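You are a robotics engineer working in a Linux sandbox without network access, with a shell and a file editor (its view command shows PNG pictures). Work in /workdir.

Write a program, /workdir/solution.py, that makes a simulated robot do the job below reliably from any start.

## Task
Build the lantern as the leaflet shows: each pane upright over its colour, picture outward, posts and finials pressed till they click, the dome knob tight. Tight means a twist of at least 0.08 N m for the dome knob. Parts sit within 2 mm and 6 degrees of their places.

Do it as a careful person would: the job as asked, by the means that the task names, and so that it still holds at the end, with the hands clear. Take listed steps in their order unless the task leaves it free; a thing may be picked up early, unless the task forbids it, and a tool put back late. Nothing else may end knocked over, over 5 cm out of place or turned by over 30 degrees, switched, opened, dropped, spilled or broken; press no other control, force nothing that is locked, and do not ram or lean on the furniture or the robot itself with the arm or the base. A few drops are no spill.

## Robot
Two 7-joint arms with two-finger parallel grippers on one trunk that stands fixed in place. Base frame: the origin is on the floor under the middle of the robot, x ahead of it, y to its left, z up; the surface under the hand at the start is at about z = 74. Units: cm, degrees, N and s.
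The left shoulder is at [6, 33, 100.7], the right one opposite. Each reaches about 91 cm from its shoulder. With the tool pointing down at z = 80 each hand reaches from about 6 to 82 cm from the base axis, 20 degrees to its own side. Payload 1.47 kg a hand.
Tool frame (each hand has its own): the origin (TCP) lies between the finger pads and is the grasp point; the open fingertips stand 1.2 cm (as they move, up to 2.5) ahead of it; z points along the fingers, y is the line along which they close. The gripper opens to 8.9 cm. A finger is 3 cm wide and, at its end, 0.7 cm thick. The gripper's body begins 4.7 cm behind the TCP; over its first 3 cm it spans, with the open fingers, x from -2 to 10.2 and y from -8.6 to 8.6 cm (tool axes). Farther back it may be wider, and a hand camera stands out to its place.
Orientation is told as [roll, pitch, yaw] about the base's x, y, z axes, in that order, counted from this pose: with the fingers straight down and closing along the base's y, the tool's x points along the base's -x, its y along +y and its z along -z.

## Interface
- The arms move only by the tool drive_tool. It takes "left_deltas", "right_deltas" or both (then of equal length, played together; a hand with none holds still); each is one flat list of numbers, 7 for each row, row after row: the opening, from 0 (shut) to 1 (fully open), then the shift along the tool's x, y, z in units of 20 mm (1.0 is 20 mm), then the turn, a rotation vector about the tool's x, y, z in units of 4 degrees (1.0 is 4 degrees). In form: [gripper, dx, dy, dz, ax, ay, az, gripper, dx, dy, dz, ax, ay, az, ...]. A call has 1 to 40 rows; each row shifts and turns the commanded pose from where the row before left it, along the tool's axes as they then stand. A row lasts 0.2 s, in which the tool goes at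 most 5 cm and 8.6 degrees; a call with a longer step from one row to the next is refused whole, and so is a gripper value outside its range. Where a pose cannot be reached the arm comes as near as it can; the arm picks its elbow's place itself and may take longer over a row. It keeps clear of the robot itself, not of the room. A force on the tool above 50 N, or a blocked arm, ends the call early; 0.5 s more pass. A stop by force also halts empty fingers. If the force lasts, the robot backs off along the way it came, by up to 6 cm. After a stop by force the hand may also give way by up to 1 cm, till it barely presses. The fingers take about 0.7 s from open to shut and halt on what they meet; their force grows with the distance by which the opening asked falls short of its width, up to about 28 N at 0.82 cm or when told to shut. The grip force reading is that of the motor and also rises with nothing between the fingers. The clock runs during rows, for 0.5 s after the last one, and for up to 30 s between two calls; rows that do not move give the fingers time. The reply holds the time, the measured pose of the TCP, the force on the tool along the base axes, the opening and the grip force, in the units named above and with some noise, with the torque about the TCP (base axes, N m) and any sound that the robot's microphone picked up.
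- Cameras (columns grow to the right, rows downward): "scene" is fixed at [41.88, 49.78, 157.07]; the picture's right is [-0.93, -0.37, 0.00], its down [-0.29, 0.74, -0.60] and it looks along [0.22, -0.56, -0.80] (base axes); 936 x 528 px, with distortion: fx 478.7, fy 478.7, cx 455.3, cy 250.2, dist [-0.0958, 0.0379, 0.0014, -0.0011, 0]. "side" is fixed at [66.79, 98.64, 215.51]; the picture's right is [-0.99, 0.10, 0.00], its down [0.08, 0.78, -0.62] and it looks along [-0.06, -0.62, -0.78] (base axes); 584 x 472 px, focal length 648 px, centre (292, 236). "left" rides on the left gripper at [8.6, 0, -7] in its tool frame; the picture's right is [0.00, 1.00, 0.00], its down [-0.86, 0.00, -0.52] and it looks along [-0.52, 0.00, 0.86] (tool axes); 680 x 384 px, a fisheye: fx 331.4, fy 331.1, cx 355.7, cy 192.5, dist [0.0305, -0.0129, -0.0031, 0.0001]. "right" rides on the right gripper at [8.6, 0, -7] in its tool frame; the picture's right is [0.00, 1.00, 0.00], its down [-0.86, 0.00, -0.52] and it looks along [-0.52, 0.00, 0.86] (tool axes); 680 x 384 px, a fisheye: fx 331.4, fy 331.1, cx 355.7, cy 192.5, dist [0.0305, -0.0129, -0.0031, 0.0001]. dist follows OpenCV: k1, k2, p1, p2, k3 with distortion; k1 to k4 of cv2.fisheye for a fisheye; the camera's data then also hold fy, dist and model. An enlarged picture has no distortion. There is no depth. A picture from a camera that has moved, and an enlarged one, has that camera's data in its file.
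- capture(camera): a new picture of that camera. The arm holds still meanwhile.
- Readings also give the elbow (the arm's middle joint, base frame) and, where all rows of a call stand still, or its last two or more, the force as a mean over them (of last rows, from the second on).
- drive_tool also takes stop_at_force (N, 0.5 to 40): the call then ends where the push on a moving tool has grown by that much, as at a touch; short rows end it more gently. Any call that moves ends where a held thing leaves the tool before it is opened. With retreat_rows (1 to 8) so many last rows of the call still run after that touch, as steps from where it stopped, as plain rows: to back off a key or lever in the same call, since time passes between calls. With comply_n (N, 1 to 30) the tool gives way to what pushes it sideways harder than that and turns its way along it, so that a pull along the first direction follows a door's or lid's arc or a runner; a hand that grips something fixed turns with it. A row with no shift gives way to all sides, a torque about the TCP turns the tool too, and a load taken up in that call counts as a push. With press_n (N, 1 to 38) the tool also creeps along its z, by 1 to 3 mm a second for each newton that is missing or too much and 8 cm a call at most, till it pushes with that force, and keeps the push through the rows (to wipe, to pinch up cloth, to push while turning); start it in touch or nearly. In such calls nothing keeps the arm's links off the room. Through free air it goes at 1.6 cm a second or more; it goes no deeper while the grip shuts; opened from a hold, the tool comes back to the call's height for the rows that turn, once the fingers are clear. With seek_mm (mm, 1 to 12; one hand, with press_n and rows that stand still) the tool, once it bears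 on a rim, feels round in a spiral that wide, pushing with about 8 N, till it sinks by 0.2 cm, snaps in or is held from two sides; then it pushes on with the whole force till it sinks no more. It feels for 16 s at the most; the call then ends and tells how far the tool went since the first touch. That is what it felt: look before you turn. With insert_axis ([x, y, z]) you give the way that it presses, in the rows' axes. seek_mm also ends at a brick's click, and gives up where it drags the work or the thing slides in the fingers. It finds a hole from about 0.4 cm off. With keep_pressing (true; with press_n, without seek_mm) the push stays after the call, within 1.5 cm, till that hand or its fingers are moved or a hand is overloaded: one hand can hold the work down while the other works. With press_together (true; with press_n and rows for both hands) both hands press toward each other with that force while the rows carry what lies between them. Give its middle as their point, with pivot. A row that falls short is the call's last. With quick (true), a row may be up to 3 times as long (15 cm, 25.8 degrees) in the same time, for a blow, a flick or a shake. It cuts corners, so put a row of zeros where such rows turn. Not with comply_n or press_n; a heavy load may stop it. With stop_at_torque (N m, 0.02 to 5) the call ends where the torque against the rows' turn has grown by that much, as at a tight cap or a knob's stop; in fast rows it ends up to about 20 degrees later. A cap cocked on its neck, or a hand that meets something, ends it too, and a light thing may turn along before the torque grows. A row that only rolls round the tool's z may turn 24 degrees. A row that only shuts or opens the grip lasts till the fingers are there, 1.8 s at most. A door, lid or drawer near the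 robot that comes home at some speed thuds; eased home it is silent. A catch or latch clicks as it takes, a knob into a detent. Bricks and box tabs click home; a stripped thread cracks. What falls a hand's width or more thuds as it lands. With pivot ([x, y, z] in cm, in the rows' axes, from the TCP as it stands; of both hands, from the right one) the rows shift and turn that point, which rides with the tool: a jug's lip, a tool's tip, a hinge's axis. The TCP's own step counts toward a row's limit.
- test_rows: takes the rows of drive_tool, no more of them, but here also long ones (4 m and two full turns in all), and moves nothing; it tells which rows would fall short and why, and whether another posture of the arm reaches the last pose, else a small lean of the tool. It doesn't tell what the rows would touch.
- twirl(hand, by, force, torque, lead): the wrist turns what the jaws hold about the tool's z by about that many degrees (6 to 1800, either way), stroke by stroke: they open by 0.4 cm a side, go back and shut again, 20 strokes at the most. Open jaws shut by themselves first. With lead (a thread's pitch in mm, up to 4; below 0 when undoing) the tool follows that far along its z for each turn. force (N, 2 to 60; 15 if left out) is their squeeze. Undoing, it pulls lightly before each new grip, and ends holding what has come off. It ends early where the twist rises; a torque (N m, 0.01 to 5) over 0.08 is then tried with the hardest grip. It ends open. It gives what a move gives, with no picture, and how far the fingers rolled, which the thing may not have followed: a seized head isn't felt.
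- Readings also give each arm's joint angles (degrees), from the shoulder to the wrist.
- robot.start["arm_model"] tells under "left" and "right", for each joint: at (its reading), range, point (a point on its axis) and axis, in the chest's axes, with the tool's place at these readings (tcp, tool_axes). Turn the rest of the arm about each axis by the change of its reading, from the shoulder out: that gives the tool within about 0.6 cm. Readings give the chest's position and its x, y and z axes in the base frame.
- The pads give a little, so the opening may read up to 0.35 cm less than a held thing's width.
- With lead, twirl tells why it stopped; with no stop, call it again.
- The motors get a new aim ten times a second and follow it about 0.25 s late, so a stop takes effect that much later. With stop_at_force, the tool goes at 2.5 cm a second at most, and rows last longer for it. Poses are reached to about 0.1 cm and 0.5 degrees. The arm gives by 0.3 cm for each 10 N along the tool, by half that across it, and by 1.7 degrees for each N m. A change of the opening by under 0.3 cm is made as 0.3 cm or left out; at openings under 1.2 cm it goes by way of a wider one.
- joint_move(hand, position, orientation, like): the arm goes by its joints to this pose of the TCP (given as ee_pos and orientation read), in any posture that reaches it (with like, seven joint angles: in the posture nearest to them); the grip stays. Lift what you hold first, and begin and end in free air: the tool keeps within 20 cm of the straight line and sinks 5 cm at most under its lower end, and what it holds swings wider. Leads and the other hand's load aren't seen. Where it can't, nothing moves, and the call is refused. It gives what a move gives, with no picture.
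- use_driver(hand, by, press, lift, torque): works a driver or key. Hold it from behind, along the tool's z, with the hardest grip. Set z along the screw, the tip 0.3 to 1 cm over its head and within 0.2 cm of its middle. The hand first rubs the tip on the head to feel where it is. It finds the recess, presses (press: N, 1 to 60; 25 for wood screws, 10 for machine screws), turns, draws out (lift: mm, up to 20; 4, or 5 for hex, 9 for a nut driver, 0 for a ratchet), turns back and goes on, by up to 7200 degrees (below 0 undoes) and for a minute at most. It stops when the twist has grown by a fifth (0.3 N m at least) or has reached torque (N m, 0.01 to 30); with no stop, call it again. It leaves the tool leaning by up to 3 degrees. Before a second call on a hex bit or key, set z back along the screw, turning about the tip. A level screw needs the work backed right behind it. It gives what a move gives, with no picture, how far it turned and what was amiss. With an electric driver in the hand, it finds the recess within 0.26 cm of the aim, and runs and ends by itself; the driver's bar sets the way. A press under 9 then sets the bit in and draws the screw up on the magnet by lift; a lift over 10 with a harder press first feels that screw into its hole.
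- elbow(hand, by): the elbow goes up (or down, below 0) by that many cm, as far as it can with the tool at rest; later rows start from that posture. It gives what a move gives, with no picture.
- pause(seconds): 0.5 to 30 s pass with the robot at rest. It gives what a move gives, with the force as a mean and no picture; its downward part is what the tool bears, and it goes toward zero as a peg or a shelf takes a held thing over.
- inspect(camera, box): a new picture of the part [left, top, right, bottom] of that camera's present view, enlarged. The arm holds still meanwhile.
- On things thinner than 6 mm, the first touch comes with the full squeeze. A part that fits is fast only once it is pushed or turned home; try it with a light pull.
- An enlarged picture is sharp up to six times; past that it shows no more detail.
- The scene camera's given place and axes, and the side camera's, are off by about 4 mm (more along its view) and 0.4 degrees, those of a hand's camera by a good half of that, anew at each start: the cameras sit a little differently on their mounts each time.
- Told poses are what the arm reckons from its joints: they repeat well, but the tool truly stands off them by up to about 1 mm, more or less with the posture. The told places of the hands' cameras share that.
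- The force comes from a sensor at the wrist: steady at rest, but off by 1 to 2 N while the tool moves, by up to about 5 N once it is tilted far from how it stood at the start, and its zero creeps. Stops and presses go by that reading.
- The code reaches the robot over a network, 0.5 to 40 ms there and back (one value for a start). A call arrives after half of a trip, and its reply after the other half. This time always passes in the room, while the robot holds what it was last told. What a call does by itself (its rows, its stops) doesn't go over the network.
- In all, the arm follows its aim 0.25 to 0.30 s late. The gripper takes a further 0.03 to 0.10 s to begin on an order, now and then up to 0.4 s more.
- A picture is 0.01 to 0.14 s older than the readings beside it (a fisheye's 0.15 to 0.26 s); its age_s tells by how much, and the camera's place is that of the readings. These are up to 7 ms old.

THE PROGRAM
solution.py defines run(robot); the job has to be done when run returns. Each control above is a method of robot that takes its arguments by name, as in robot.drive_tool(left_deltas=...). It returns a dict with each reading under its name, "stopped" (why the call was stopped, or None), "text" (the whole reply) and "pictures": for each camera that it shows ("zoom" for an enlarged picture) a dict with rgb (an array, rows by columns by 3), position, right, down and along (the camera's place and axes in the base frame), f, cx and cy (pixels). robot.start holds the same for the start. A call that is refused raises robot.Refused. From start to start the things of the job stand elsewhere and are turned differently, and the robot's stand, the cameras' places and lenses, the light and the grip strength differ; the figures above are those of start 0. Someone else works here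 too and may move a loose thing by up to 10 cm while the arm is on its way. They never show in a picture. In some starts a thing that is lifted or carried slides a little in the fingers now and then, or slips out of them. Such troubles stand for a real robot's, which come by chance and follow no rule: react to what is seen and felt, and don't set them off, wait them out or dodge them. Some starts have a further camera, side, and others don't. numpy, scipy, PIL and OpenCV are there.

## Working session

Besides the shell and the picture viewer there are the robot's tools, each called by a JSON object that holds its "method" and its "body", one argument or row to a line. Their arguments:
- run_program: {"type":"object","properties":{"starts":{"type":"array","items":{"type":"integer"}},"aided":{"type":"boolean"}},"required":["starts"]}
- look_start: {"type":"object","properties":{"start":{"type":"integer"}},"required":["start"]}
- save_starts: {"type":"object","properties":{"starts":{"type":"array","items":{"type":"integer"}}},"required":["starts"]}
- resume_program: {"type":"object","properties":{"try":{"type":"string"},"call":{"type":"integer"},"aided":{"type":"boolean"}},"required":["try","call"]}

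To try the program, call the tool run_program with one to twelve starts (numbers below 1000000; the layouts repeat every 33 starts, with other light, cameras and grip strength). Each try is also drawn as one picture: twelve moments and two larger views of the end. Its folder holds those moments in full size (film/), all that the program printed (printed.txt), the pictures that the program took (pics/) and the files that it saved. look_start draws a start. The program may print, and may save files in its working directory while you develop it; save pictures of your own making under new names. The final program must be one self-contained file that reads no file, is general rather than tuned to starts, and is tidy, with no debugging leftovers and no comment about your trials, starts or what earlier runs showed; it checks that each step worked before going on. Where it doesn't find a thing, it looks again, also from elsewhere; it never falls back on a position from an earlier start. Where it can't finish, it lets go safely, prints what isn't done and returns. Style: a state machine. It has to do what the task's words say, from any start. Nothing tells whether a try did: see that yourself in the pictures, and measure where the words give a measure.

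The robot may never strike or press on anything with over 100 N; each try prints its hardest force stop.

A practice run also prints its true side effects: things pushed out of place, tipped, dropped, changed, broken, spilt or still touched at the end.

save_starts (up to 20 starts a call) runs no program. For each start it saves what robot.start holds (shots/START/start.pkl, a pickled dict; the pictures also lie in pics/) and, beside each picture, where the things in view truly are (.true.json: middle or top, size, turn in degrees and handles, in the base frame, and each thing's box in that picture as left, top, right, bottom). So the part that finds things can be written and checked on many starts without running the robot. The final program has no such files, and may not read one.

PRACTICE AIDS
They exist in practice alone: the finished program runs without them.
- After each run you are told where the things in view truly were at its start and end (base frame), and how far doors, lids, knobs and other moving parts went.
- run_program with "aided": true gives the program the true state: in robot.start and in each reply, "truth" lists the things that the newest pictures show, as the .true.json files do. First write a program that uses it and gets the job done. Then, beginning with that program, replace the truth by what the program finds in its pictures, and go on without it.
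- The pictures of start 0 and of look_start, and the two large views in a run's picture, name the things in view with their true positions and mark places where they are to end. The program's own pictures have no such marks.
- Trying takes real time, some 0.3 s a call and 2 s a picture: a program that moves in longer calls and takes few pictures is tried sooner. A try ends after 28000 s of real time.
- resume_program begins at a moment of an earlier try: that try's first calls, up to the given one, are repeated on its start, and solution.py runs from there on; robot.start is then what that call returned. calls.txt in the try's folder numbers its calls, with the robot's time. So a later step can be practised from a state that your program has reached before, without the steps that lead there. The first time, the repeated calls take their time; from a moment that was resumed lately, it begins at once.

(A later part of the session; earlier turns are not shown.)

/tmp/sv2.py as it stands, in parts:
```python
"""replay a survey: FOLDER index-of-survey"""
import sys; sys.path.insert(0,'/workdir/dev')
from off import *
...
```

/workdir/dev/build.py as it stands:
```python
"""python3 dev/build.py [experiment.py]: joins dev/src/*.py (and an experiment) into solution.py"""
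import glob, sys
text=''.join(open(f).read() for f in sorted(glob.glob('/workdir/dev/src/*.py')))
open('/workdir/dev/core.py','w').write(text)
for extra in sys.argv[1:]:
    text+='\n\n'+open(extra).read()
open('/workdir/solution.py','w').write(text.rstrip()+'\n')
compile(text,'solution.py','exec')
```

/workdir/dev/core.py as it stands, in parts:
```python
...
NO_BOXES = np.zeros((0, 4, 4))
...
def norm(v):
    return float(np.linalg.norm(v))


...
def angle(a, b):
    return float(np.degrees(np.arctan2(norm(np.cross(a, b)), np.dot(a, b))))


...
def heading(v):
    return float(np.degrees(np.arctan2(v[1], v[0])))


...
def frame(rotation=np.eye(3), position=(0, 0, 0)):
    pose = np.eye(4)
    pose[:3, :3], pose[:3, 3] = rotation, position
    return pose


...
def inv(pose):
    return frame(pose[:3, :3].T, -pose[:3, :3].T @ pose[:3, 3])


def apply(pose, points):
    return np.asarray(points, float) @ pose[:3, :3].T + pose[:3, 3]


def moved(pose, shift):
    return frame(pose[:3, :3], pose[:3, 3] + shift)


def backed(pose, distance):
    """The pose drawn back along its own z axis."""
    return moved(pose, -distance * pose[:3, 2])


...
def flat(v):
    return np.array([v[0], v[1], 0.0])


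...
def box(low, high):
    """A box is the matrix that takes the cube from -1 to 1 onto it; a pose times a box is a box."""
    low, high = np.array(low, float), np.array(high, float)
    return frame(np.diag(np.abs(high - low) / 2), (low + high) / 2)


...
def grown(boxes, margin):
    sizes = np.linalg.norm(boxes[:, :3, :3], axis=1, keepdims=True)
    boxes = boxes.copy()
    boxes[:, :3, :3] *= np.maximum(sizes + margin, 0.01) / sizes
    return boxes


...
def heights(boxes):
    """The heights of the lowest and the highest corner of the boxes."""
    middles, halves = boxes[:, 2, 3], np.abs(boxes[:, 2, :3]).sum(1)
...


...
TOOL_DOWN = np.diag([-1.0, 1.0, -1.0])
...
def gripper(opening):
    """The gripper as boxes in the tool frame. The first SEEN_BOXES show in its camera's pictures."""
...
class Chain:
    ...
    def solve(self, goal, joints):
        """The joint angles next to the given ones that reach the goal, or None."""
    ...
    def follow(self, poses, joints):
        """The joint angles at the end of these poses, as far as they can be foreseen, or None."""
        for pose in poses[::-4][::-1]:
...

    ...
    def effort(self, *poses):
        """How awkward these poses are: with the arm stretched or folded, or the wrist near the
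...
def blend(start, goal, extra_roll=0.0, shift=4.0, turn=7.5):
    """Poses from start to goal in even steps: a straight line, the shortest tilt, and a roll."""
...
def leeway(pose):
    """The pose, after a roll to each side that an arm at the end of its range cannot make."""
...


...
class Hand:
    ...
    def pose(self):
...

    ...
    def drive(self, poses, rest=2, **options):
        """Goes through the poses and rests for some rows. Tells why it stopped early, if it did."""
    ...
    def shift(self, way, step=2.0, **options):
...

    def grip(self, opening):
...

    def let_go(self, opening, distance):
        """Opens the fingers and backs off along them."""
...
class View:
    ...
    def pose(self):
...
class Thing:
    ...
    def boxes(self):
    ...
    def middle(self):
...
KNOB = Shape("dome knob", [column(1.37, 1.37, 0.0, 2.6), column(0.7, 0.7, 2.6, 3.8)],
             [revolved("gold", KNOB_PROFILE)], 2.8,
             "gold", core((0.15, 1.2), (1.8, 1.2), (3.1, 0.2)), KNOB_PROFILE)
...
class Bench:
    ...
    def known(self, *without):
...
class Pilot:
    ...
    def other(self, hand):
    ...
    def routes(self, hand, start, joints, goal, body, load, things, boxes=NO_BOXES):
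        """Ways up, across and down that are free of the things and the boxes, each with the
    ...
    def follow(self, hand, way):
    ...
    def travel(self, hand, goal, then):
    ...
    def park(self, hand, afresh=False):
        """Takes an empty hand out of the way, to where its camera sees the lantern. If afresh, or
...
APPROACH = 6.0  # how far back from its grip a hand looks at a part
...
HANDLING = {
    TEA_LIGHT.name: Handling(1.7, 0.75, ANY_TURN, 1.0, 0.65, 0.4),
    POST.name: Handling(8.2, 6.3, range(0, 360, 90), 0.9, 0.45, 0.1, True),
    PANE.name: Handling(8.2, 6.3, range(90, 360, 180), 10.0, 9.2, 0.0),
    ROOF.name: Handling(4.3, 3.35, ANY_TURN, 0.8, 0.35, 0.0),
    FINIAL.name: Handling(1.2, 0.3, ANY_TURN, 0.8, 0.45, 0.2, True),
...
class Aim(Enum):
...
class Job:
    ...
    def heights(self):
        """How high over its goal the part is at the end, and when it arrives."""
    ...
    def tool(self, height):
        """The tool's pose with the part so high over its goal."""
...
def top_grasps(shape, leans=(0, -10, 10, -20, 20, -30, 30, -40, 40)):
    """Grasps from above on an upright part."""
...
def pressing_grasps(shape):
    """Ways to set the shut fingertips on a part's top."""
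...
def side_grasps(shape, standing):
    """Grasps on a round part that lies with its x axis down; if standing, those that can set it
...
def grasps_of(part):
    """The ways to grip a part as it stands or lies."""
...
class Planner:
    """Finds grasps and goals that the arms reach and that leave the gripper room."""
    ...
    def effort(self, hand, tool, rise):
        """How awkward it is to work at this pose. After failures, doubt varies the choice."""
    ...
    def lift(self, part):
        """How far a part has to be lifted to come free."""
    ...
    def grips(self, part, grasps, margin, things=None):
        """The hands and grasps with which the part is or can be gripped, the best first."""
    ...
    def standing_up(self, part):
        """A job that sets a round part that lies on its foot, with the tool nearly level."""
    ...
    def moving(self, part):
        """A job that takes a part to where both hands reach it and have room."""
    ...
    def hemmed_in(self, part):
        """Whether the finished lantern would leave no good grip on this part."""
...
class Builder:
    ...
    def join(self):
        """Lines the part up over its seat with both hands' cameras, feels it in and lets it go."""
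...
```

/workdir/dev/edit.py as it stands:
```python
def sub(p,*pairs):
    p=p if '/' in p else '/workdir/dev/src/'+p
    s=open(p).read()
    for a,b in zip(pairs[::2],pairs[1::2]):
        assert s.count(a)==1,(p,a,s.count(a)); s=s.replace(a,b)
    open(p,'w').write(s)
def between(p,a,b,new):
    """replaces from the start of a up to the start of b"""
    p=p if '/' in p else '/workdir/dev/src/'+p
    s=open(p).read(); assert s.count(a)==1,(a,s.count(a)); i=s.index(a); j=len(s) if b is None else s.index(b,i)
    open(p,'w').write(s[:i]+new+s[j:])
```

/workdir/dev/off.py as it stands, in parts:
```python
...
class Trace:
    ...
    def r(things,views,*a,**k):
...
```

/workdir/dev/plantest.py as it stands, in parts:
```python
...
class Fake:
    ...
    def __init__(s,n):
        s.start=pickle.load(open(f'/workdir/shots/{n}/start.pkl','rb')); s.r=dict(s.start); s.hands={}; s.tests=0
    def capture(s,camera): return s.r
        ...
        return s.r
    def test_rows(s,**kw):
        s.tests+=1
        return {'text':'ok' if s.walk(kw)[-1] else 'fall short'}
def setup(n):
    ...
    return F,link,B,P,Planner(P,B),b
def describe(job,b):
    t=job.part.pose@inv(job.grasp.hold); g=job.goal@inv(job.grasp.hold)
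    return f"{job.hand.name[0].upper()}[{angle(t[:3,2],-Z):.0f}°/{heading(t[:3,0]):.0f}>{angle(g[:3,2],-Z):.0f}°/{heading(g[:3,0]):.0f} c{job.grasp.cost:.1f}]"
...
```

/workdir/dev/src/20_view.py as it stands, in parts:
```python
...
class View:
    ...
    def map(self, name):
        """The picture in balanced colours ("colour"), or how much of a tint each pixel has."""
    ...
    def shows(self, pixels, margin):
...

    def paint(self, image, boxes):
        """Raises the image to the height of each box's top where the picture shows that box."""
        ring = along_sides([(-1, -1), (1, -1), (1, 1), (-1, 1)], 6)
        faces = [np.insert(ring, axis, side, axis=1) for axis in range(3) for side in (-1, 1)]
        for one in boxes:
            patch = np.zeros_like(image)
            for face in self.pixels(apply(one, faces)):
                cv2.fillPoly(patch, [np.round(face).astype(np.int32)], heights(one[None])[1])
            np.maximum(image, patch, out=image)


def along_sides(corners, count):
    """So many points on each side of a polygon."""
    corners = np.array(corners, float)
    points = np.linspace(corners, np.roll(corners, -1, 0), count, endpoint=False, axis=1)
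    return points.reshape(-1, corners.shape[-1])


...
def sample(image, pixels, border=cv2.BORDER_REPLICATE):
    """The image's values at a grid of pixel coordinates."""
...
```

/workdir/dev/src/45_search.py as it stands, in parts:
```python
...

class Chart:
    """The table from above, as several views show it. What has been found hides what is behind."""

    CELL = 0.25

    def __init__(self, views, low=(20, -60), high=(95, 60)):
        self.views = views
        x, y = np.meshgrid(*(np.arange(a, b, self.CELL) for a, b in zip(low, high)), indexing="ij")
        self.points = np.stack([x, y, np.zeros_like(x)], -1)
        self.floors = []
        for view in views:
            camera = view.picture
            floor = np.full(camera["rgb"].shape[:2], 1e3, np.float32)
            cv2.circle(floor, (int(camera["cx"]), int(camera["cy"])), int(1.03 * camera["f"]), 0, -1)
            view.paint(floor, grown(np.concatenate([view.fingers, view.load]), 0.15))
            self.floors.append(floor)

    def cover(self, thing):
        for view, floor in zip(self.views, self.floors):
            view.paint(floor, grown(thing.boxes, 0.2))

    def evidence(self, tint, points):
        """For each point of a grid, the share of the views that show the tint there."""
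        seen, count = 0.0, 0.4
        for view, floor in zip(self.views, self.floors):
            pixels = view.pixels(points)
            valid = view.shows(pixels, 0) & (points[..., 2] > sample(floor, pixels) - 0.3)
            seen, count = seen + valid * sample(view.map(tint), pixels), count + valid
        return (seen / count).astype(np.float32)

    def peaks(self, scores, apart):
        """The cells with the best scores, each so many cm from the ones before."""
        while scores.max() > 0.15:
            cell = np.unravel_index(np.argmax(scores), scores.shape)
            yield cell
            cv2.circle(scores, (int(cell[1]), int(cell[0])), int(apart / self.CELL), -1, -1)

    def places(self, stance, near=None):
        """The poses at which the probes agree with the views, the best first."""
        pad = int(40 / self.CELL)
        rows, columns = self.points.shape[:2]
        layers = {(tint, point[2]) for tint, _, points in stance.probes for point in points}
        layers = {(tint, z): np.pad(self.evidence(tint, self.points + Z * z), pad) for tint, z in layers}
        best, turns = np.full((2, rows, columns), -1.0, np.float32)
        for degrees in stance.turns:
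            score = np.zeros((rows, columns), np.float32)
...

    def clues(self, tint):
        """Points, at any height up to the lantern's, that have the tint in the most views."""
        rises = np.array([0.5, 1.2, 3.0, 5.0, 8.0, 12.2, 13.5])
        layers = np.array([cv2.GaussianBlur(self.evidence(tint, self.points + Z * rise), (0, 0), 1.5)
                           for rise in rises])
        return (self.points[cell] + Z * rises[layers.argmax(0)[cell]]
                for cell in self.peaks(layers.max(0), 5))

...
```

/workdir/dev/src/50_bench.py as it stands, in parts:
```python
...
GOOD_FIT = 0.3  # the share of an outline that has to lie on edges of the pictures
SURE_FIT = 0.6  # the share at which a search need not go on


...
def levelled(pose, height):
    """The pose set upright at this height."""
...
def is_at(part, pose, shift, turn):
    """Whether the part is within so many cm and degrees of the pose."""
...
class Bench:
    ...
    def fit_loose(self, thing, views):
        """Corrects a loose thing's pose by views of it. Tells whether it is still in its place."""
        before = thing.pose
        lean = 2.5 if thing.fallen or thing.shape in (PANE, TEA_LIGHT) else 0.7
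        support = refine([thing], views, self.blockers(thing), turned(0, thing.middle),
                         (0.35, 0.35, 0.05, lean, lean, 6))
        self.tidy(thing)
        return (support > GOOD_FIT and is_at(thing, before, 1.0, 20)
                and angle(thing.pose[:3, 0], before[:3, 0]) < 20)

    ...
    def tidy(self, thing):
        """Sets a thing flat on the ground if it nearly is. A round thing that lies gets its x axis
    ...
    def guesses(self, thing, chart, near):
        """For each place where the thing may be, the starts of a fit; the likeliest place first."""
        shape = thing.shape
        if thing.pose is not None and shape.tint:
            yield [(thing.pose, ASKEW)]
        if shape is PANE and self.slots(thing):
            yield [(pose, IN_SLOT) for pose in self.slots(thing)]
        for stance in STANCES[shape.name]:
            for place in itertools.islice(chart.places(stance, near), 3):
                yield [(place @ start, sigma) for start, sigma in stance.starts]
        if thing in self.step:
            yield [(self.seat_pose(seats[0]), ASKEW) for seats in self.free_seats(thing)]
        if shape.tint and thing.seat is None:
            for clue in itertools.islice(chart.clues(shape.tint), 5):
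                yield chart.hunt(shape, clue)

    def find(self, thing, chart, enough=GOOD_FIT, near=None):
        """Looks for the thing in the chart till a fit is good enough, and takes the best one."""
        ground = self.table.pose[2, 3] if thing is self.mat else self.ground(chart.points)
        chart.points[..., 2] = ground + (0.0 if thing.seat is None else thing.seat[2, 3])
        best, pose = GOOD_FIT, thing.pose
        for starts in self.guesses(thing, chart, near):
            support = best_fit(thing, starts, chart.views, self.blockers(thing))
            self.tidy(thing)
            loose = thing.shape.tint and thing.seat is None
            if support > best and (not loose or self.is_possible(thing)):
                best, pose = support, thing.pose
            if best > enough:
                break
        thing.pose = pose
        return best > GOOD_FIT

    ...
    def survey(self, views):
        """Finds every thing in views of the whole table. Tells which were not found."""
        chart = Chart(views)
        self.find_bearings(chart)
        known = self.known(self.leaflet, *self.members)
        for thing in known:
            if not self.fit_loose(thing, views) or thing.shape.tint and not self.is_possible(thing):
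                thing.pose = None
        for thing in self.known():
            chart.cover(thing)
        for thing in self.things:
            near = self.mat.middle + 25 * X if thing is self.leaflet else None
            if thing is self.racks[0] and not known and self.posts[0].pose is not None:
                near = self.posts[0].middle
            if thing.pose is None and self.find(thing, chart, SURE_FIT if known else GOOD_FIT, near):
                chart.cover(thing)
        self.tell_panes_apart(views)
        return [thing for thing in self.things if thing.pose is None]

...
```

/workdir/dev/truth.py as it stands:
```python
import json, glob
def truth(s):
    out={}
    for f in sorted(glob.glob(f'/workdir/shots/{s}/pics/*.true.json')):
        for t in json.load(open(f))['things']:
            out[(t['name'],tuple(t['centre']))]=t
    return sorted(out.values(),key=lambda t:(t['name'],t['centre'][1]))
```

```bash
cd /workdir; python3 /tmp/sv2.py runs/023_start307 1 | grep -v "confirm.*True True"; cp view/a.png view/b.png; python3 /tmp/sv2.py runs/024_start349 1 | grep -v "confirm.*True True"; python3 - <<'E'
import cv2,numpy as np
a,b=cv2.imread('view/a.png'),cv2.imread('view/b.png')
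cv2.imwrite('view/a.png',np.vstack([b[384:1152],a[384:768]]))
E
```

```text
[0, 14, 20, 58, 65]
     guess mat n1 0.85 [46.6  1.  74.3] t0 0.2s
  confirm post 0.66 True False
  confirm post 0.68 True False
  confirm pane rack 0.56 True False
  confirm pane 0.25 False True
  confirm pane 0.36 False True
     guess post n3 0.63 [ 59.1 -23.1  81.2] t1 0.4s
     guess post n3 0.67 [ 59.1 -17.8  81.2] t0 0.4s
     guess post rack n1 0.71 [ 59.2 -20.5  75.5] t0 0.1s
     guess pane n22 0.49 [37.8 27.7 80.8] t3 1.2s
     guess pane n4 0.36 [ 44.6 -21.5  77.9] t90 0.5s
     guess pane n4 0.35 [ 45.6 -25.1  76.7] t85 0.5s
     guess pane n4 0.31 [ 43.9 -21.9  78.3] t84 0.5s
     guess pane n4 0.21 [90.1 60.4 77.6] t91 0.5s
     guess pane n4 0.35 [ 43.5 -23.3  77.3] t102 0.5s
     guess pane n2 0.27 [53.8 12.3 80.6] t2 0.3s
     guess pane n4 0.36 [ 44.6 -21.5  77.9] t90 0.5s
     guess pane n4 0.35 [ 45.6 -25.1  76.7] t85 0.6s
     guess pane n4 0.31 [ 43.9 -21.9  78.3] t84 0.5s
     guess pane n4 0.21 [90.1 60.4 77.6] t91 0.5s
     guess pane n4 0.35 [ 43.5 -23.3  77.3] t102 0.5s
missing ['pane'] 15s
roof [45.0, -23.2, 75.8] t0 h61 | post [59.2, -28.4, 80.6] t0 h1 | post [59.1, -23.1, 81.2] t1 h84 | post [59.1, -12.7, 81.2] t0 h1 | post [59.1, -17.8, 81.2] t0 h-2 | leafle [81.4, -2.0, 87.7] t0 h4 | post r [59.2, -20.5, 75.5] t0 h-180 | pane r [54.0, 18.1, 75.4] t0 h-180 | pane r [38.0, 27.9, 75.7] t4 h-180 | pane [54.0, 22.7, 79.9] t6 h-176 | pane [37.8, 27.7, 80.8] t3 h-180 | pane [54.1, 27.7, 80.0] t5 h179 | tea li [62.2, 4.5, 75.7] t9 h-0 | dome k [46.8, -11.0, 76.2] t88 h44 | finial [53.3, -11.1, 75.8] t90 h129 | finial [41.0, -8.0, 75.8] t90 h-49 | finial [32.3, 9.6, 75.8] t93 h57 | finial [30.9, -11.2, 75.6] t93 h-151
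[0, 20, 27]
     guess mat n1 0.84 [61.5  1.  74.2] t0 0.2s
  confirm tea light 0.65 False True
     guess tea light n1 0.69 [64.1  0.9 77.3] t22 0.1s
missing [] 4s
roof [62.0, -25.2, 75.7] t0 h0 | post [74.1, -12.6, 81.1] t0 h3 | post [74.1, -28.2, 81.1] t1 h5 | post [74.1, -23.0, 81.2] t0 h-2 | post [74.1, -17.8, 81.2] t0 h-1 | leafle [95.4, -6.5, 87.5] t0 h0 | post r [74.1, -20.5, 75.4] t1 h0 | pane r [53.0, 22.5, 75.2] t2 h-0 | pane r [69.1, 22.5, 75.1] t1 h-0 | pane [52.9, 17.3, 80.3] t2 h-180 | pane [68.9, 17.4, 80.2] t2 h-180 | pane [52.9, 27.7, 80.2] t2 h-180 | pane [68.8, 27.7, 80.2] t2 h180 | tea li [64.1, 0.9, 77.3] t22 h-1 | dome k [60.3, -14.3, 76.2] t89 h8 | finial [54.5, -1.2, 75.7] t91 h-0 | finial [65.8, -13.4, 75.7] t91 h10 | finial [45.7, -20.0, 75.8] t95 h-86 | finial [45.6, -30.8, 75.6] t100 h-72
```

View /workdir/view/a.png

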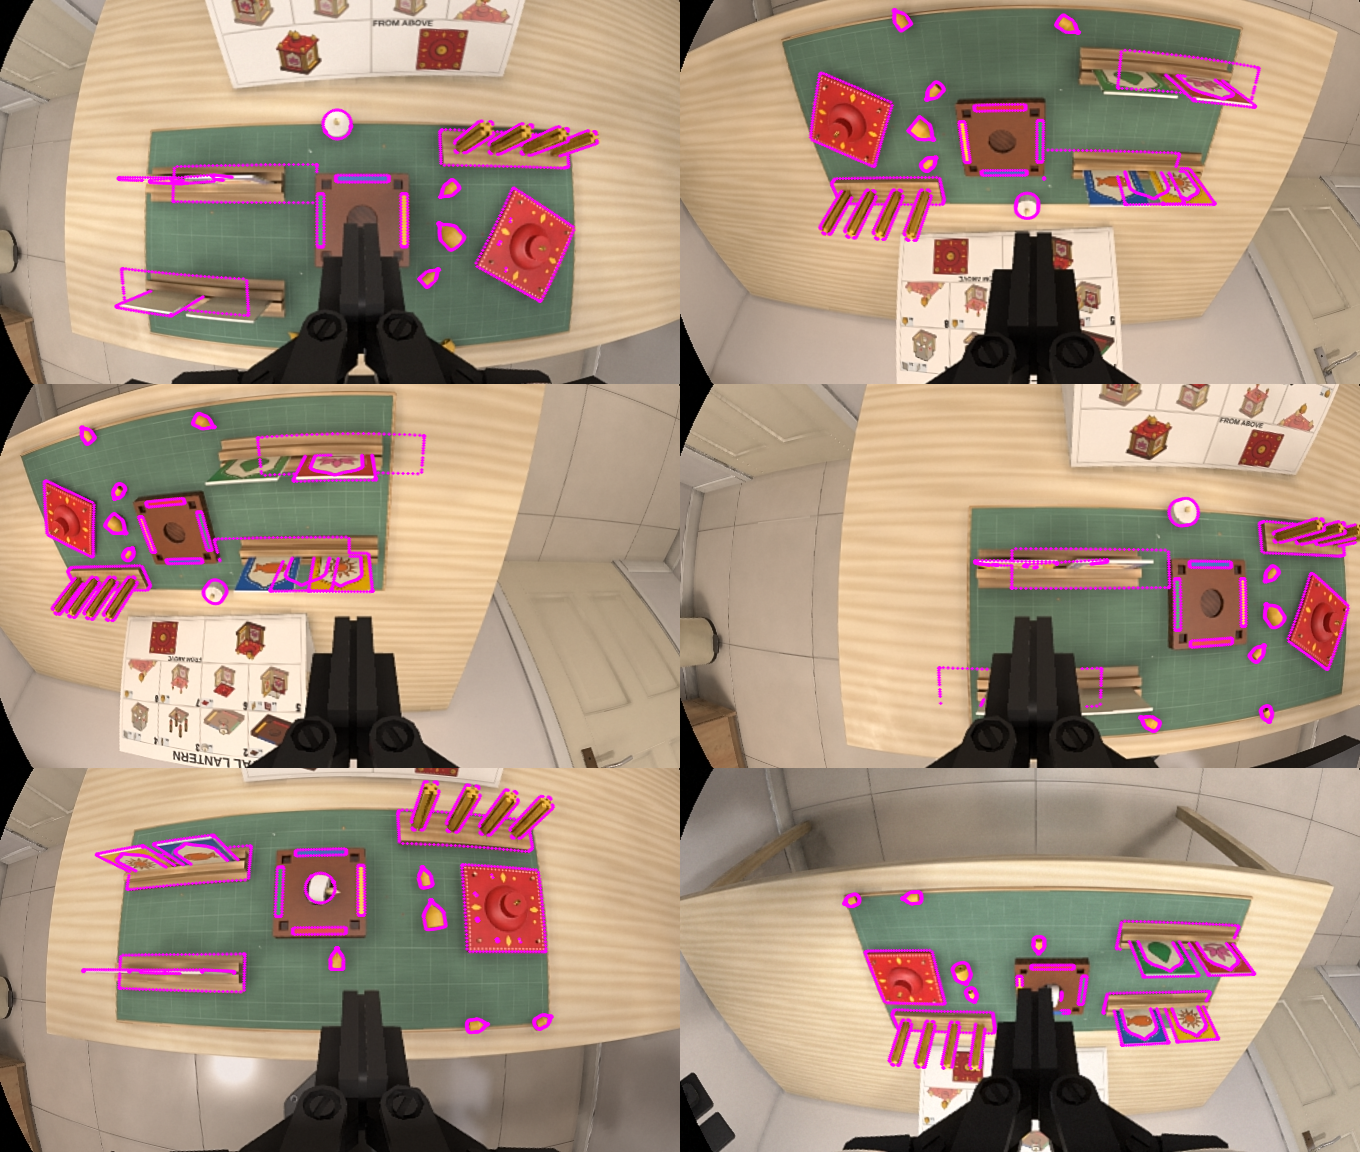

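```bash
cd /workdir/dev; cat > /tmp/ed5.py <<'E'
import sys; sys.path.insert(0,'/workdir/dev')
from edit import *
between('20_view.py','    def paint(self','def along_sides','''    def painted(self, boxes):
        """An image with the height of the highest box's top wherever the picture shows a box."""
        ring = along_sides([(-1, -1), (1, -1), (1, 1), (-1, 1)], 6)
        faces = [np.insert(ring, axis, side, axis=1) for axis in range(3) for side in (-1, 1)]
        image = np.zeros(self.picture["rgb"].shape[:2], np.float32)
        for one in sorted(boxes[:, None], key=lambda one: heights(one)[1]):
            for face in self.pixels(apply(one[0], faces)):
                cv2.fillPoly(image, [np.round(face).astype(np.int32)], heights(one)[1])
        return image


''')
between('45_search.py','class Chart:','    def peaks(','''class Chart:
    """The table from above, as several views show it. A thing that is covered hides what is lower
    than it, and in a search for a tint that it has itself, also what is in front of it."""

    CELL = 0.25
    SKY = 1e3

    def __init__(self, views, low=(20, -60), high=(95, 60)):
        self.views = views
        x, y = np.meshgrid(*(np.arange(a, b, self.CELL) for a, b in zip(low, high)), indexing="ij")
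        self.points = np.stack([x, y, np.zeros_like(x)], -1)
        self.floors, self.labels = [], []
        for view in views:
            camera = view.picture
            rows, columns = np.indices(camera["rgb"].shape[:2])
            rim = np.hypot(columns - camera["cx"], rows - camera["cy"]) > 1.03 * camera["f"]
            hand = view.painted(grown(np.concatenate([view.fingers, view.load]), 0.15)) > 0
            self.floors.append(np.float32(self.SKY) * (rim | hand))
            self.labels.append(np.zeros_like(rows))

    def cover(self, thing):
        for view, floor, label in zip(self.views, self.floors, self.labels):
            patch = view.painted(grown(thing.boxes, 0.2))
            label[patch > floor] = label.max() + 1
            np.maximum(floor, patch, out=floor)

    def evidence(self, tint, points):
        """For each point of a grid, the share of the views that show the tint there."""
        seen, count = 0.0, 0.4
        for view, floor, label in zip(self.views, self.floors, self.labels):
            alike = np.bincount(label.ravel(), view.map(tint).ravel() - 0.25) > 0
            floor = np.where(alike[label] & (label > 0), np.float32(self.SKY), floor)
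            pixels = view.pixels(points)
            valid = view.shows(pixels, 0) & (points[..., 2] > sample(floor, pixels) - 0.3)
            seen, count = seen + valid * sample(view.map(tint), pixels), count + valid
        return (seen / count).astype(np.float32)

''')
sub('45_search.py','''    def clues(self, tint):
        """Points, at any height up to the lantern's, that have the tint in the most views."""''','''    def clues(self, tint, near):
        """Points, at any height up to the lantern's, that have the tint in the most views."""''',
'''        return (self.points[cell] + Z * rises[layers.argmax(0)[cell]]
                for cell in self.peaks(layers.max(0), 5))''','''        scores = layers.max(0) - 0.008 * np.linalg.norm(self.points - near, axis=-1).astype(np.float32)
        return (self.points[cell] + Z * rises[layers.argmax(0)[cell]] for cell in self.peaks(scores, 5))''')
sub('50_bench.py','chart.clues(shape.tint)','chart.clues(shape.tint, self.base.middle)')
E
python3 /tmp/ed5.py; python3 build.py; cd ..;  python3 /tmp/sv2.py runs/023_start307 1 4 | grep -v "confirm.*True True";  python3 /tmp/sv2.py runs/024_start335 4 | grep -v "confirm.*True True"
```

```text
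[0, 14, 20, 58, 65]
     guess mat n1 0.85 [46.6  1.  74.3] t0 0.1s
  confirm post 0.66 True False
  confirm post 0.68 True False
  confirm pane rack 0.56 True False
  confirm pane 0.25 False True
  confirm pane 0.36 False True
     guess post n3 0.63 [ 59.1 -23.1  81.2] t1 0.4s
     guess post n3 0.67 [ 59.1 -17.8  81.2] t0 0.3s
     guess post rack n1 0.71 [ 59.2 -20.5  75.5] t0 0.1s
     guess pane n22 0.49 [37.8 27.7 80.8] t3 1.0s
     guess pane n8 0.29 [59.3 13.1 85.8] t146 0.6s
     guess pane n8 0.38 [29.8 10.7 79.5] t172 0.5s
     guess pane n4 0.33 [48.4 -0.9 77.4] t85 0.5s
     guess pane n8 0.35 [61.3 12.2 79.1] t163 0.5s
     guess pane n4 0.29 [62.1 -4.5 83. ] t83 0.5s
     guess pane n2 0.27 [53.8 12.3 80.6] t2 0.3s
     guess pane n8 0.29 [59.3 13.1 85.8] t146 0.6s
     guess pane n8 0.35 [29.9  9.9 78.9] t89 0.5s
     guess pane n4 0.33 [48.4 -0.9 77.4] t85 0.4s
     guess pane n8 0.35 [61.3 12.2 79.1] t163 0.5s
     guess pane n4 0.29 [62.1 -4.5 83. ] t83 0.5s
missing [] 16s
roof [45.0, -23.2, 75.8] t0 h61 | post [59.2, -28.4, 80.6] t0 h1 | post [59.1, -23.1, 81.2] t1 h84 | post [59.1, -12.7, 81.2] t0 h1 | post [59.1, -17.8, 81.2] t0 h-2 | leafle [81.4, -2.0, 87.7] t0 h4 | post r [59.2, -20.5, 75.5] t0 h-180 | pane r [54.0, 18.1, 75.4] t0 h-180 | pane r [38.0, 27.9, 75.7] t4 h-180 | pane [54.0, 22.7, 79.9] t6 h-176 | pane [61.3, 12.2, 79.1] t17 h-1 | pane [37.8, 27.7, 80.8] t3 h-180 | pane [54.1, 27.7, 80.0] t5 h179 | tea li [62.2, 4.5, 75.7] t9 h-0 | dome k [46.8, -11.0, 76.2] t88 h44 | finial [53.3, -11.1, 75.8] t90 h129 | finial [41.0, -8.0, 75.8] t90 h-49 | finial [32.3, 9.6, 75.8] t93 h57 | finial [30.9, -11.2, 75.6] t93 h-151
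     guess mat n1 0.80 [46.5  1.  74.3] t0 0.1s
  confirm post rack 0.11 False False
  confirm pane 0.24 False True
  confirm pane 0.3 False True
     guess post rack n1 0.70 [ 59.1 -20.6  75.5] t0 0.1s
     guess pane n22 0.38 [38.1 27.5 80.5] t4 1.0s
     guess pane n8 0.31 [32.2 16.1 76.6] t52 0.5s
     guess pane n8 0.31 [32.1 16.  76.7] t129 0.5s
     guess pane n8 0.30 [32.7 16.  77.1] t81 0.5s
     guess pane n8 0.30 [61.4 15.8 79.9] t57 0.6s
     guess pane n8 0.30 [32.6 16.  77. ] t100 0.5s
     guess pane n2 0.33 [53.8 10.5 80.4] t2 0.3s
     guess pane n8 0.31 [32.2 16.1 76.6] t52 0.5s
     guess pane n8 0.31 [32.1 16.  76.7] t129 0.5s
     guess pane n8 0.30 [32.7 16.  77.1] t81 0.5s
     guess pane n8 0.30 [61.4 15.8 79.9] t57 0.6s
     guess pane n8 0.30 [32.6 16.  77. ] t100 0.5s
missing [] 14s
roof [44.9, -23.2, 75.8] t0 h61 | leafle [81.4, -1.8, 87.7] t0 h4 | post r [59.1, -20.6, 75.5] t0 h0 | pane r [54.0, 17.5, 75.2] t1 h-180 | pane r [37.9, 28.2, 75.2] t3 h-179 | pane [53.8, 10.5, 80.4] t2 h1 | pane [53.8, 22.3, 79.7] t0 h-0 | pane [38.1, 27.5, 80.5] t4 h-175 | pane [53.8, 27.7, 80.1] t1 h180 | dome k [46.8, -11.0, 76.3] t90 h44 | finial [37.6, -14.2, 75.8] t88 h176 | finial [33.7, -4.2, 75.8] t90 h179 | finial [32.3, 9.5, 75.8] t91 h57 | finial [30.8, -11.2, 75.8] t94 h-151
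[0, 41, 48, 60, 67]
     guess mat n1 0.84 [56.5  6.1 74.5] t0 0.1s
  confirm post 0.37 True False
     guess post n3 0.26 [ 58.  -11.4  81.4] t5 0.4s
     guess post n3 0.34 [ 55.6 -11.3  81.3] t5 0.4s
     guess post n3 0.26 [ 62.3 -11.5  81.4] t3 0.4s
     guess post n1 0.23 [54.4  2.  81.3] t19 0.1s
     guess post n8 0.77 [ 59.6 -11.9  75.9] t90 0.5s
missing [] 6s
roof [57.1, -20.2, 76.0] t0 h0 | post [59.6, -11.9, 75.9] t90 h180 | leafle [90.4, -5.6, 87.8] t0 h-6 | post r [69.3, -15.5, 75.6] t0 h-0 | pane r [48.0, 27.6, 75.3] t1 h-0 | pane r [64.0, 27.6, 75.3] t2 h0 | pane [47.8, 22.4, 80.6] t2 h-179 | pane [63.9, 22.5, 80.4] t2 h-180 | pane [47.7, 32.8, 80.5] t2 h180 | pane [63.8, 32.9, 80.4] t3 h-180 | dome k [48.4, -7.4, 76.4] t92 h119 | finial [59.4, -6.6, 76.0] t97 h51 | finial [43.5, -1.4, 75.9] t90 h121 | finial [43.6, -11.4, 75.9] t92 h-118 | finial [45.6, -18.8, 75.9] t93 h-60
```

```bash
cd /workdir/dev; cat > /tmp/ed6.py <<'E'
import sys; sys.path.insert(0,'/workdir/dev')
from edit import *
sub('50_bench.py','''SURE_FIT = 0.6  # the share at which a search need not go on
''','''FAIR_FIT = 0.42  # that share for a thing whose place is open
SURE_FIT = 0.6  # the share at which a search need not go on
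''','def find(self, thing, chart, enough=GOOD_FIT,','def find(self, thing, chart, enough=FAIR_FIT,',
'best, pose = GOOD_FIT, thing.pose','best, pose = FAIR_FIT, thing.pose','return best > GOOD_FIT','return best > FAIR_FIT',
'SURE_FIT if known else GOOD_FIT','SURE_FIT if known else FAIR_FIT',
'return (support > GOOD_FIT and is_at(thing, before, 1.0, 20)','return (support > FAIR_FIT and is_at(thing, before, 1.0, 20)')
s=open('/workdir/dev/plantest.py').read()
i=s.index('def describe')
s=s[:i].replace("""    def test_rows(s,**kw):""","""    def joint_move(s,hand,position,orientation,like):
        h=s.hands[hand]; p=frame(Rotation.from_euler('xyz',orientation,degrees=True).as_matrix()@TOOL_DOWN,position); q=h.chain.solve(p,np.array(like,float))
        s.r=dict(s.r); s.r[hand+'_ee_pos']=position; s.r[hand+'_orientation']=orientation; s.r[hand+'_joint angles']=q; s.swings+=1; return s.r
    def test_rows(s,**kw):""").replace("s.tests=0","s.tests=0; s.swings=0")+'''def describe(job):
    t=job.part.pose@inv(job.grasp.hold); g=job.tool(0)
    return f"{job.aim.name[0]}:{job.part.shape.name[:4]}:{job.hand.name[0].upper()}[{angle(t[:3,2],-Z):.0f}°/{heading(t[:3,0]):.0f}>{angle(g[:3,2],-Z):.0f}°/{heading(g[:3,0]):.0f} c{job.grasp.cost:.1f}]"
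TOPS=[]
def do(job,P,B,pl):
    h,part,giver=job.hand,job.part,P.holder
    if not h.part:
        h.opening=job.grasp.opening; P.follow(h,job.way); lift=pl.lift(part); grip=part.pose@inv(job.grasp.hold)
        h.drive(blend(h.pose,grip)); h.grip(job.grasp.width)
        h.part,h.hold,h.held_width=part,job.grasp.hold,job.grasp.width
        if giver: giver.let_go(giver.width+1.6,10)
        else: h.shift(Z*lift)
    low,high=job.heights
    f=P.follow; P.follow=lambda hand,way: (hand.part and TOPS.append(np.mean([heights(w@hand.load)[0]-74.8 for w in way])),f(hand,way))
    try: P.travel(h,job.tool(high),leeway(job.tool(low)))
    finally: P.follow=f
    if job.aim is Aim.OFFER: return
    h.drive(blend(h.pose,job.tool(low))); h.let_go(job.grasp.opening,APPROACH); part.pose=job.goal
    if job.seat is not None: part.seat=job.seat
    elif part.shape.profile and not part.lies: part.pose=levelled(job.goal,74.8)
    B.tidy(part)
def build(part,P,B,pl,out,b,every=False):
    for k in range(5):
        t1=time.time(); j=next(filter(None,(m(part) for m in (pl.joining,pl.standing_up,pl.offering,pl.moving))),None); dt=time.time()-t1
        if not j: out.append('NONE:'+part.shape.name+str((part.middle-b).round(0))+f'{dt:.0f}s'); return False
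        usual=j.aim is Aim.JOIN and j.grasp.cost<0.1 or j.aim is Aim.SET_DOWN and part.lies and j.grasp.cost<1.2 and angle(j.goal[:3,2],Z)<30
        if every or not usual or dt>4: out.append(describe(j)+(f'{dt:.0f}s' if dt>4 else ''))
        do(j,P,B,pl)
        if j.seat is not None: return True
    out.append('LOOP'); return False
if __name__=='__main__':
  for n in map(int,sys.argv[1:]):
    F,link,B,P,pl,b=setup(n); out=[]; t0=time.time(); TOPS.clear()
    try:
        for step in B.steps:
            if step is B.posts:
                for small in (*B.finials,B.knob):
                    if pl.hemmed_in(small):
                        j=pl.moving(small); out.append(f'clear{(small.middle-b)[:2].round(0)}'+('' if j else 'NONE'))
                        if j: do(j,P,B,pl)
            for part in sorted(step,key=lambda p:norm(flat(p.middle))):
                if build(part,P,B,pl,out,b) and HANDLING[part.shape.name].fastened:
                    gs=list(top_grasps(KNOB,[0]) if part is B.knob else pressing_grasps(part.shape)); r=next(pl.grips(part,gs,0.25),None)
                    if r is None: out.append('NOFASTEN')
                    elif r[1].cost>0: out.append(f'press{r[1].cost*5:.0f}')
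    except Trouble as e: out.append(f'TROUBLE {e} {part.shape.name}')
    print(n,b[:2],f'{time.time()-t0:.0f}s tests {F.tests} swings {F.swings} carries {len(TOPS)} h {np.mean(TOPS):.1f}',' '.join(out),flush=True)
'''
open('/workdir/dev/plantest.py','w').write(s)
E
python3 /tmp/ed6.py; python3 build.py; cd ..; (OMP_NUM_THREADS=1 timeout 560 python3 dev/plantest.py 0 2 4 6 8 10 12 14 16 > /tmp/p1.txt 2>&1 &) ; OMP_NUM_THREADS=1 timeout 560 python3 dev/plantest.py 1 3 5 7 9 11 13 15 17; sleep 5; cat /tmp/p1.txt
```

```text
1 [64.  6.] 8s tests 48 swings 0 carries 21 h 9.1 clear[-11.  -8.] J:post:R[20°/-90>20°/180 c2.4] J:post:R[20°/-90>20°/180 c2.4] press10 J:post:R[10°/-90>10°/180 c1.2] J:pane:L[10°/-90>10°/90 c1.2] J:roof:R[10°/157>10°/-120 c1.2] J:fini:L[10°/-150>10°/180 c1.2] press10 S:fini:L[10°/18>69°/-90 c3.2] J:dome:R[10°/120>10°/180 c1.2]
3 [54.  1.] 14s tests 55 swings 0 carries 23 h 9.0 J:tea :L[10°/180>10°/-30 c1.2] clear[-13.  -8.] clear[-11.  -4.] S:fini:L[10°/-63>10°/-63 c6.0]6s
5 [59.  6.] 20s tests 59 swings 0 carries 25 h 8.5 clear[  1. -12.] clear[12. -5.] clear[-11.  -2.] clear[-10.   4.] J:post:R[10°/-90>10°/180 c1.2] S:fini:L[0°/-151>0°/-151 c1.1]11s
7 [64.  6.] 15s tests 44 swings 0 carries 19 h 9.0 clear[ 3. -8.] J:post:R[20°/-90>20°/180 c2.4] J:post:R[20°/-90>20°/180 c2.4] press10 J:post:R[10°/-90>10°/180 c1.2] J:pane:L[10°/-90>10°/90 c1.2] J:roof:R[10°/150>10°/-120 c1.2] NONE:finial[-22. -28.   0.]8s J:fini:R[20°/150>20°/-150 c2.4] J:fini:L[10°/-150>10°/180 c1.2] press10 J:fini:R[10°/120>10°/180 c1.2] J:dome:R[10°/120>10°/180 c1.2]
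9 [59.  1.] 6s tests 44 swings 0 carries 20 h 8.9 J:post:R[10°/-90>10°/180 c1.2] J:fini:R[10°/150>10°/180 c1.2] S:dome:R[10°/56>69°/75 c2.0]
11 [59. -4.] 8s tests 44 swings 0 carries 18 h 9.7 J:pane:L[10°/-90>10°/90 c1.2] J:pane:L[10°/90>10°/180 c1.2] S:fini:R[10°/11>69°/75 c1.4] NONE:finial[17.  4.  0.]2s
13 [64. -4.] 23s tests 57 swings 0 carries 24 h 8.7 clear[-10.   3.] J:post:R[10°/-90>10°/180 c1.2] press10 S:pane:L[0°/90>0°/-90 c0.0] J:pane:R[20°/-90>20°/-90 c2.4] J:pane:L[20°/90>20°/180 c2.4] J:fini:R[10°/-90>10°/180 c1.2] press10 J:fini:L[20°/-150>20°/150 c2.4] press10 S:fini:R[0°/-94>0°/86 c2.6]4s S:fini:R[0°/176>0°/116 c0.6]11s
15 [64. -4.] 8s tests 52 swings 0 carries 23 h 8.6 clear[-9. -6.] clear[11. -2.] J:post:R[10°/-90>10°/180 c1.2] press10 S:pane:L[0°/90>0°/-90 c0.0] J:pane:R[20°/-90>20°/-90 c2.4] J:pane:L[20°/90>20°/180 c2.4] S:fini:R[10°/38>69°/75 c3.2] J:fini:R[10°/150>10°/180 c1.2] press10 press10
17 [64. -9.] 29s tests 53 swings 0 carries 23 h 8.8 press10 S:pane:L[0°/90>0°/-90 c0.0] J:pane:R[10°/-90>10°/-90 c1.2] J:pane:L[30°/90>30°/180 c3.6] S:fini:R[0°/-33>69°/75 c1.4] J:fini:R[10°/150>10°/180 c1.2] press10 S:fini:L[0°/-157>0°/-157 c0.6]10s S:fini:L[0°/-157>0°/-97 c0.6]12s
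0 [59.  1.] 18s tests 53 swings 0 carries 22 h 8.8 J:tea :L[10°/180>10°/180 c1.2] clear[-9. -8.] J:post:R[10°/-90>10°/180 c1.2] S:fini:L[0°/-159>0°/-39 c0.6]11s J:fini:R[10°/-120>10°/-180 c1.2]
2 [54. -4.] 15s tests 51 swings 0 carries 22 h 9.1 clear[10.  3.] S:fini:L[0°/175>0°/-125 c2.6]8s
4 [54. -4.] 15s tests 46 swings 0 carries 20 h 9.5 S:fini:L[0°/166>0°/-14 c1.1]8s J:fini:R[20°/30>20°/-180 c2.4]
6 [64.  1.] 8s tests 53 swings 0 carries 22 h 9.1 clear[10. -5.] clear[9. 0.] J:post:R[20°/-90>20°/180 c2.4] press10 J:post:R[10°/-90>10°/180 c1.2] press10 J:pane:L[20°/90>20°/-90 c2.9] J:pane:L[10°/90>10°/180 c1.2] J:roof:R[10°/150>10°/-120 c1.2] J:fini:R[20°/120>20°/-150 c2.4] press10 J:fini:R[10°/120>10°/180 c1.2] press10 J:dome:R[10°/120>10°/180 c1.2]
8 [49. -4.] 19s tests 52 swings 0 carries 22 h 9.4 J:tea :L[10°/-120>10°/-30 c1.2] clear[  4. -12.] S:fini:L[0°/-171>0°/-51 c0.6]12s S:fini:L[0°/-82>69°/-75 c1.4]
10 [49.  1.] 20s tests 53 swings 0 carries 23 h 8.8 clear[  4. -12.] clear[ -8. -10.] S:dome:L[15°/-136>15°/164 c2.0]11s
12 [59.  1.] 19s tests 47 swings 0 carries 22 h 8.4 clear[  6. -12.] J:post:R[10°/-90>10°/180 c1.2] J:fini:R[10°/120>10°/180 c1.2] S:fini:R[0°/-166>0°/-46 c0.6]11s
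14 [54. 11.] 8s tests 47 swings 0 carries 20 h 9.6 S:fini:R[0°/-134>69°/75 c1.4] J:fini:R[10°/150>10°/180 c1.2] S:fini:R[10°/-35>69°/75 c3.2]
16 [54.  6.] 14s tests 43 swings 0 carries 19 h 9.0 clear[-11.  -0.] J:fini:R[10°/120>10°/180 c1.2] NONE:finial[16. -6.  0.]5s
```

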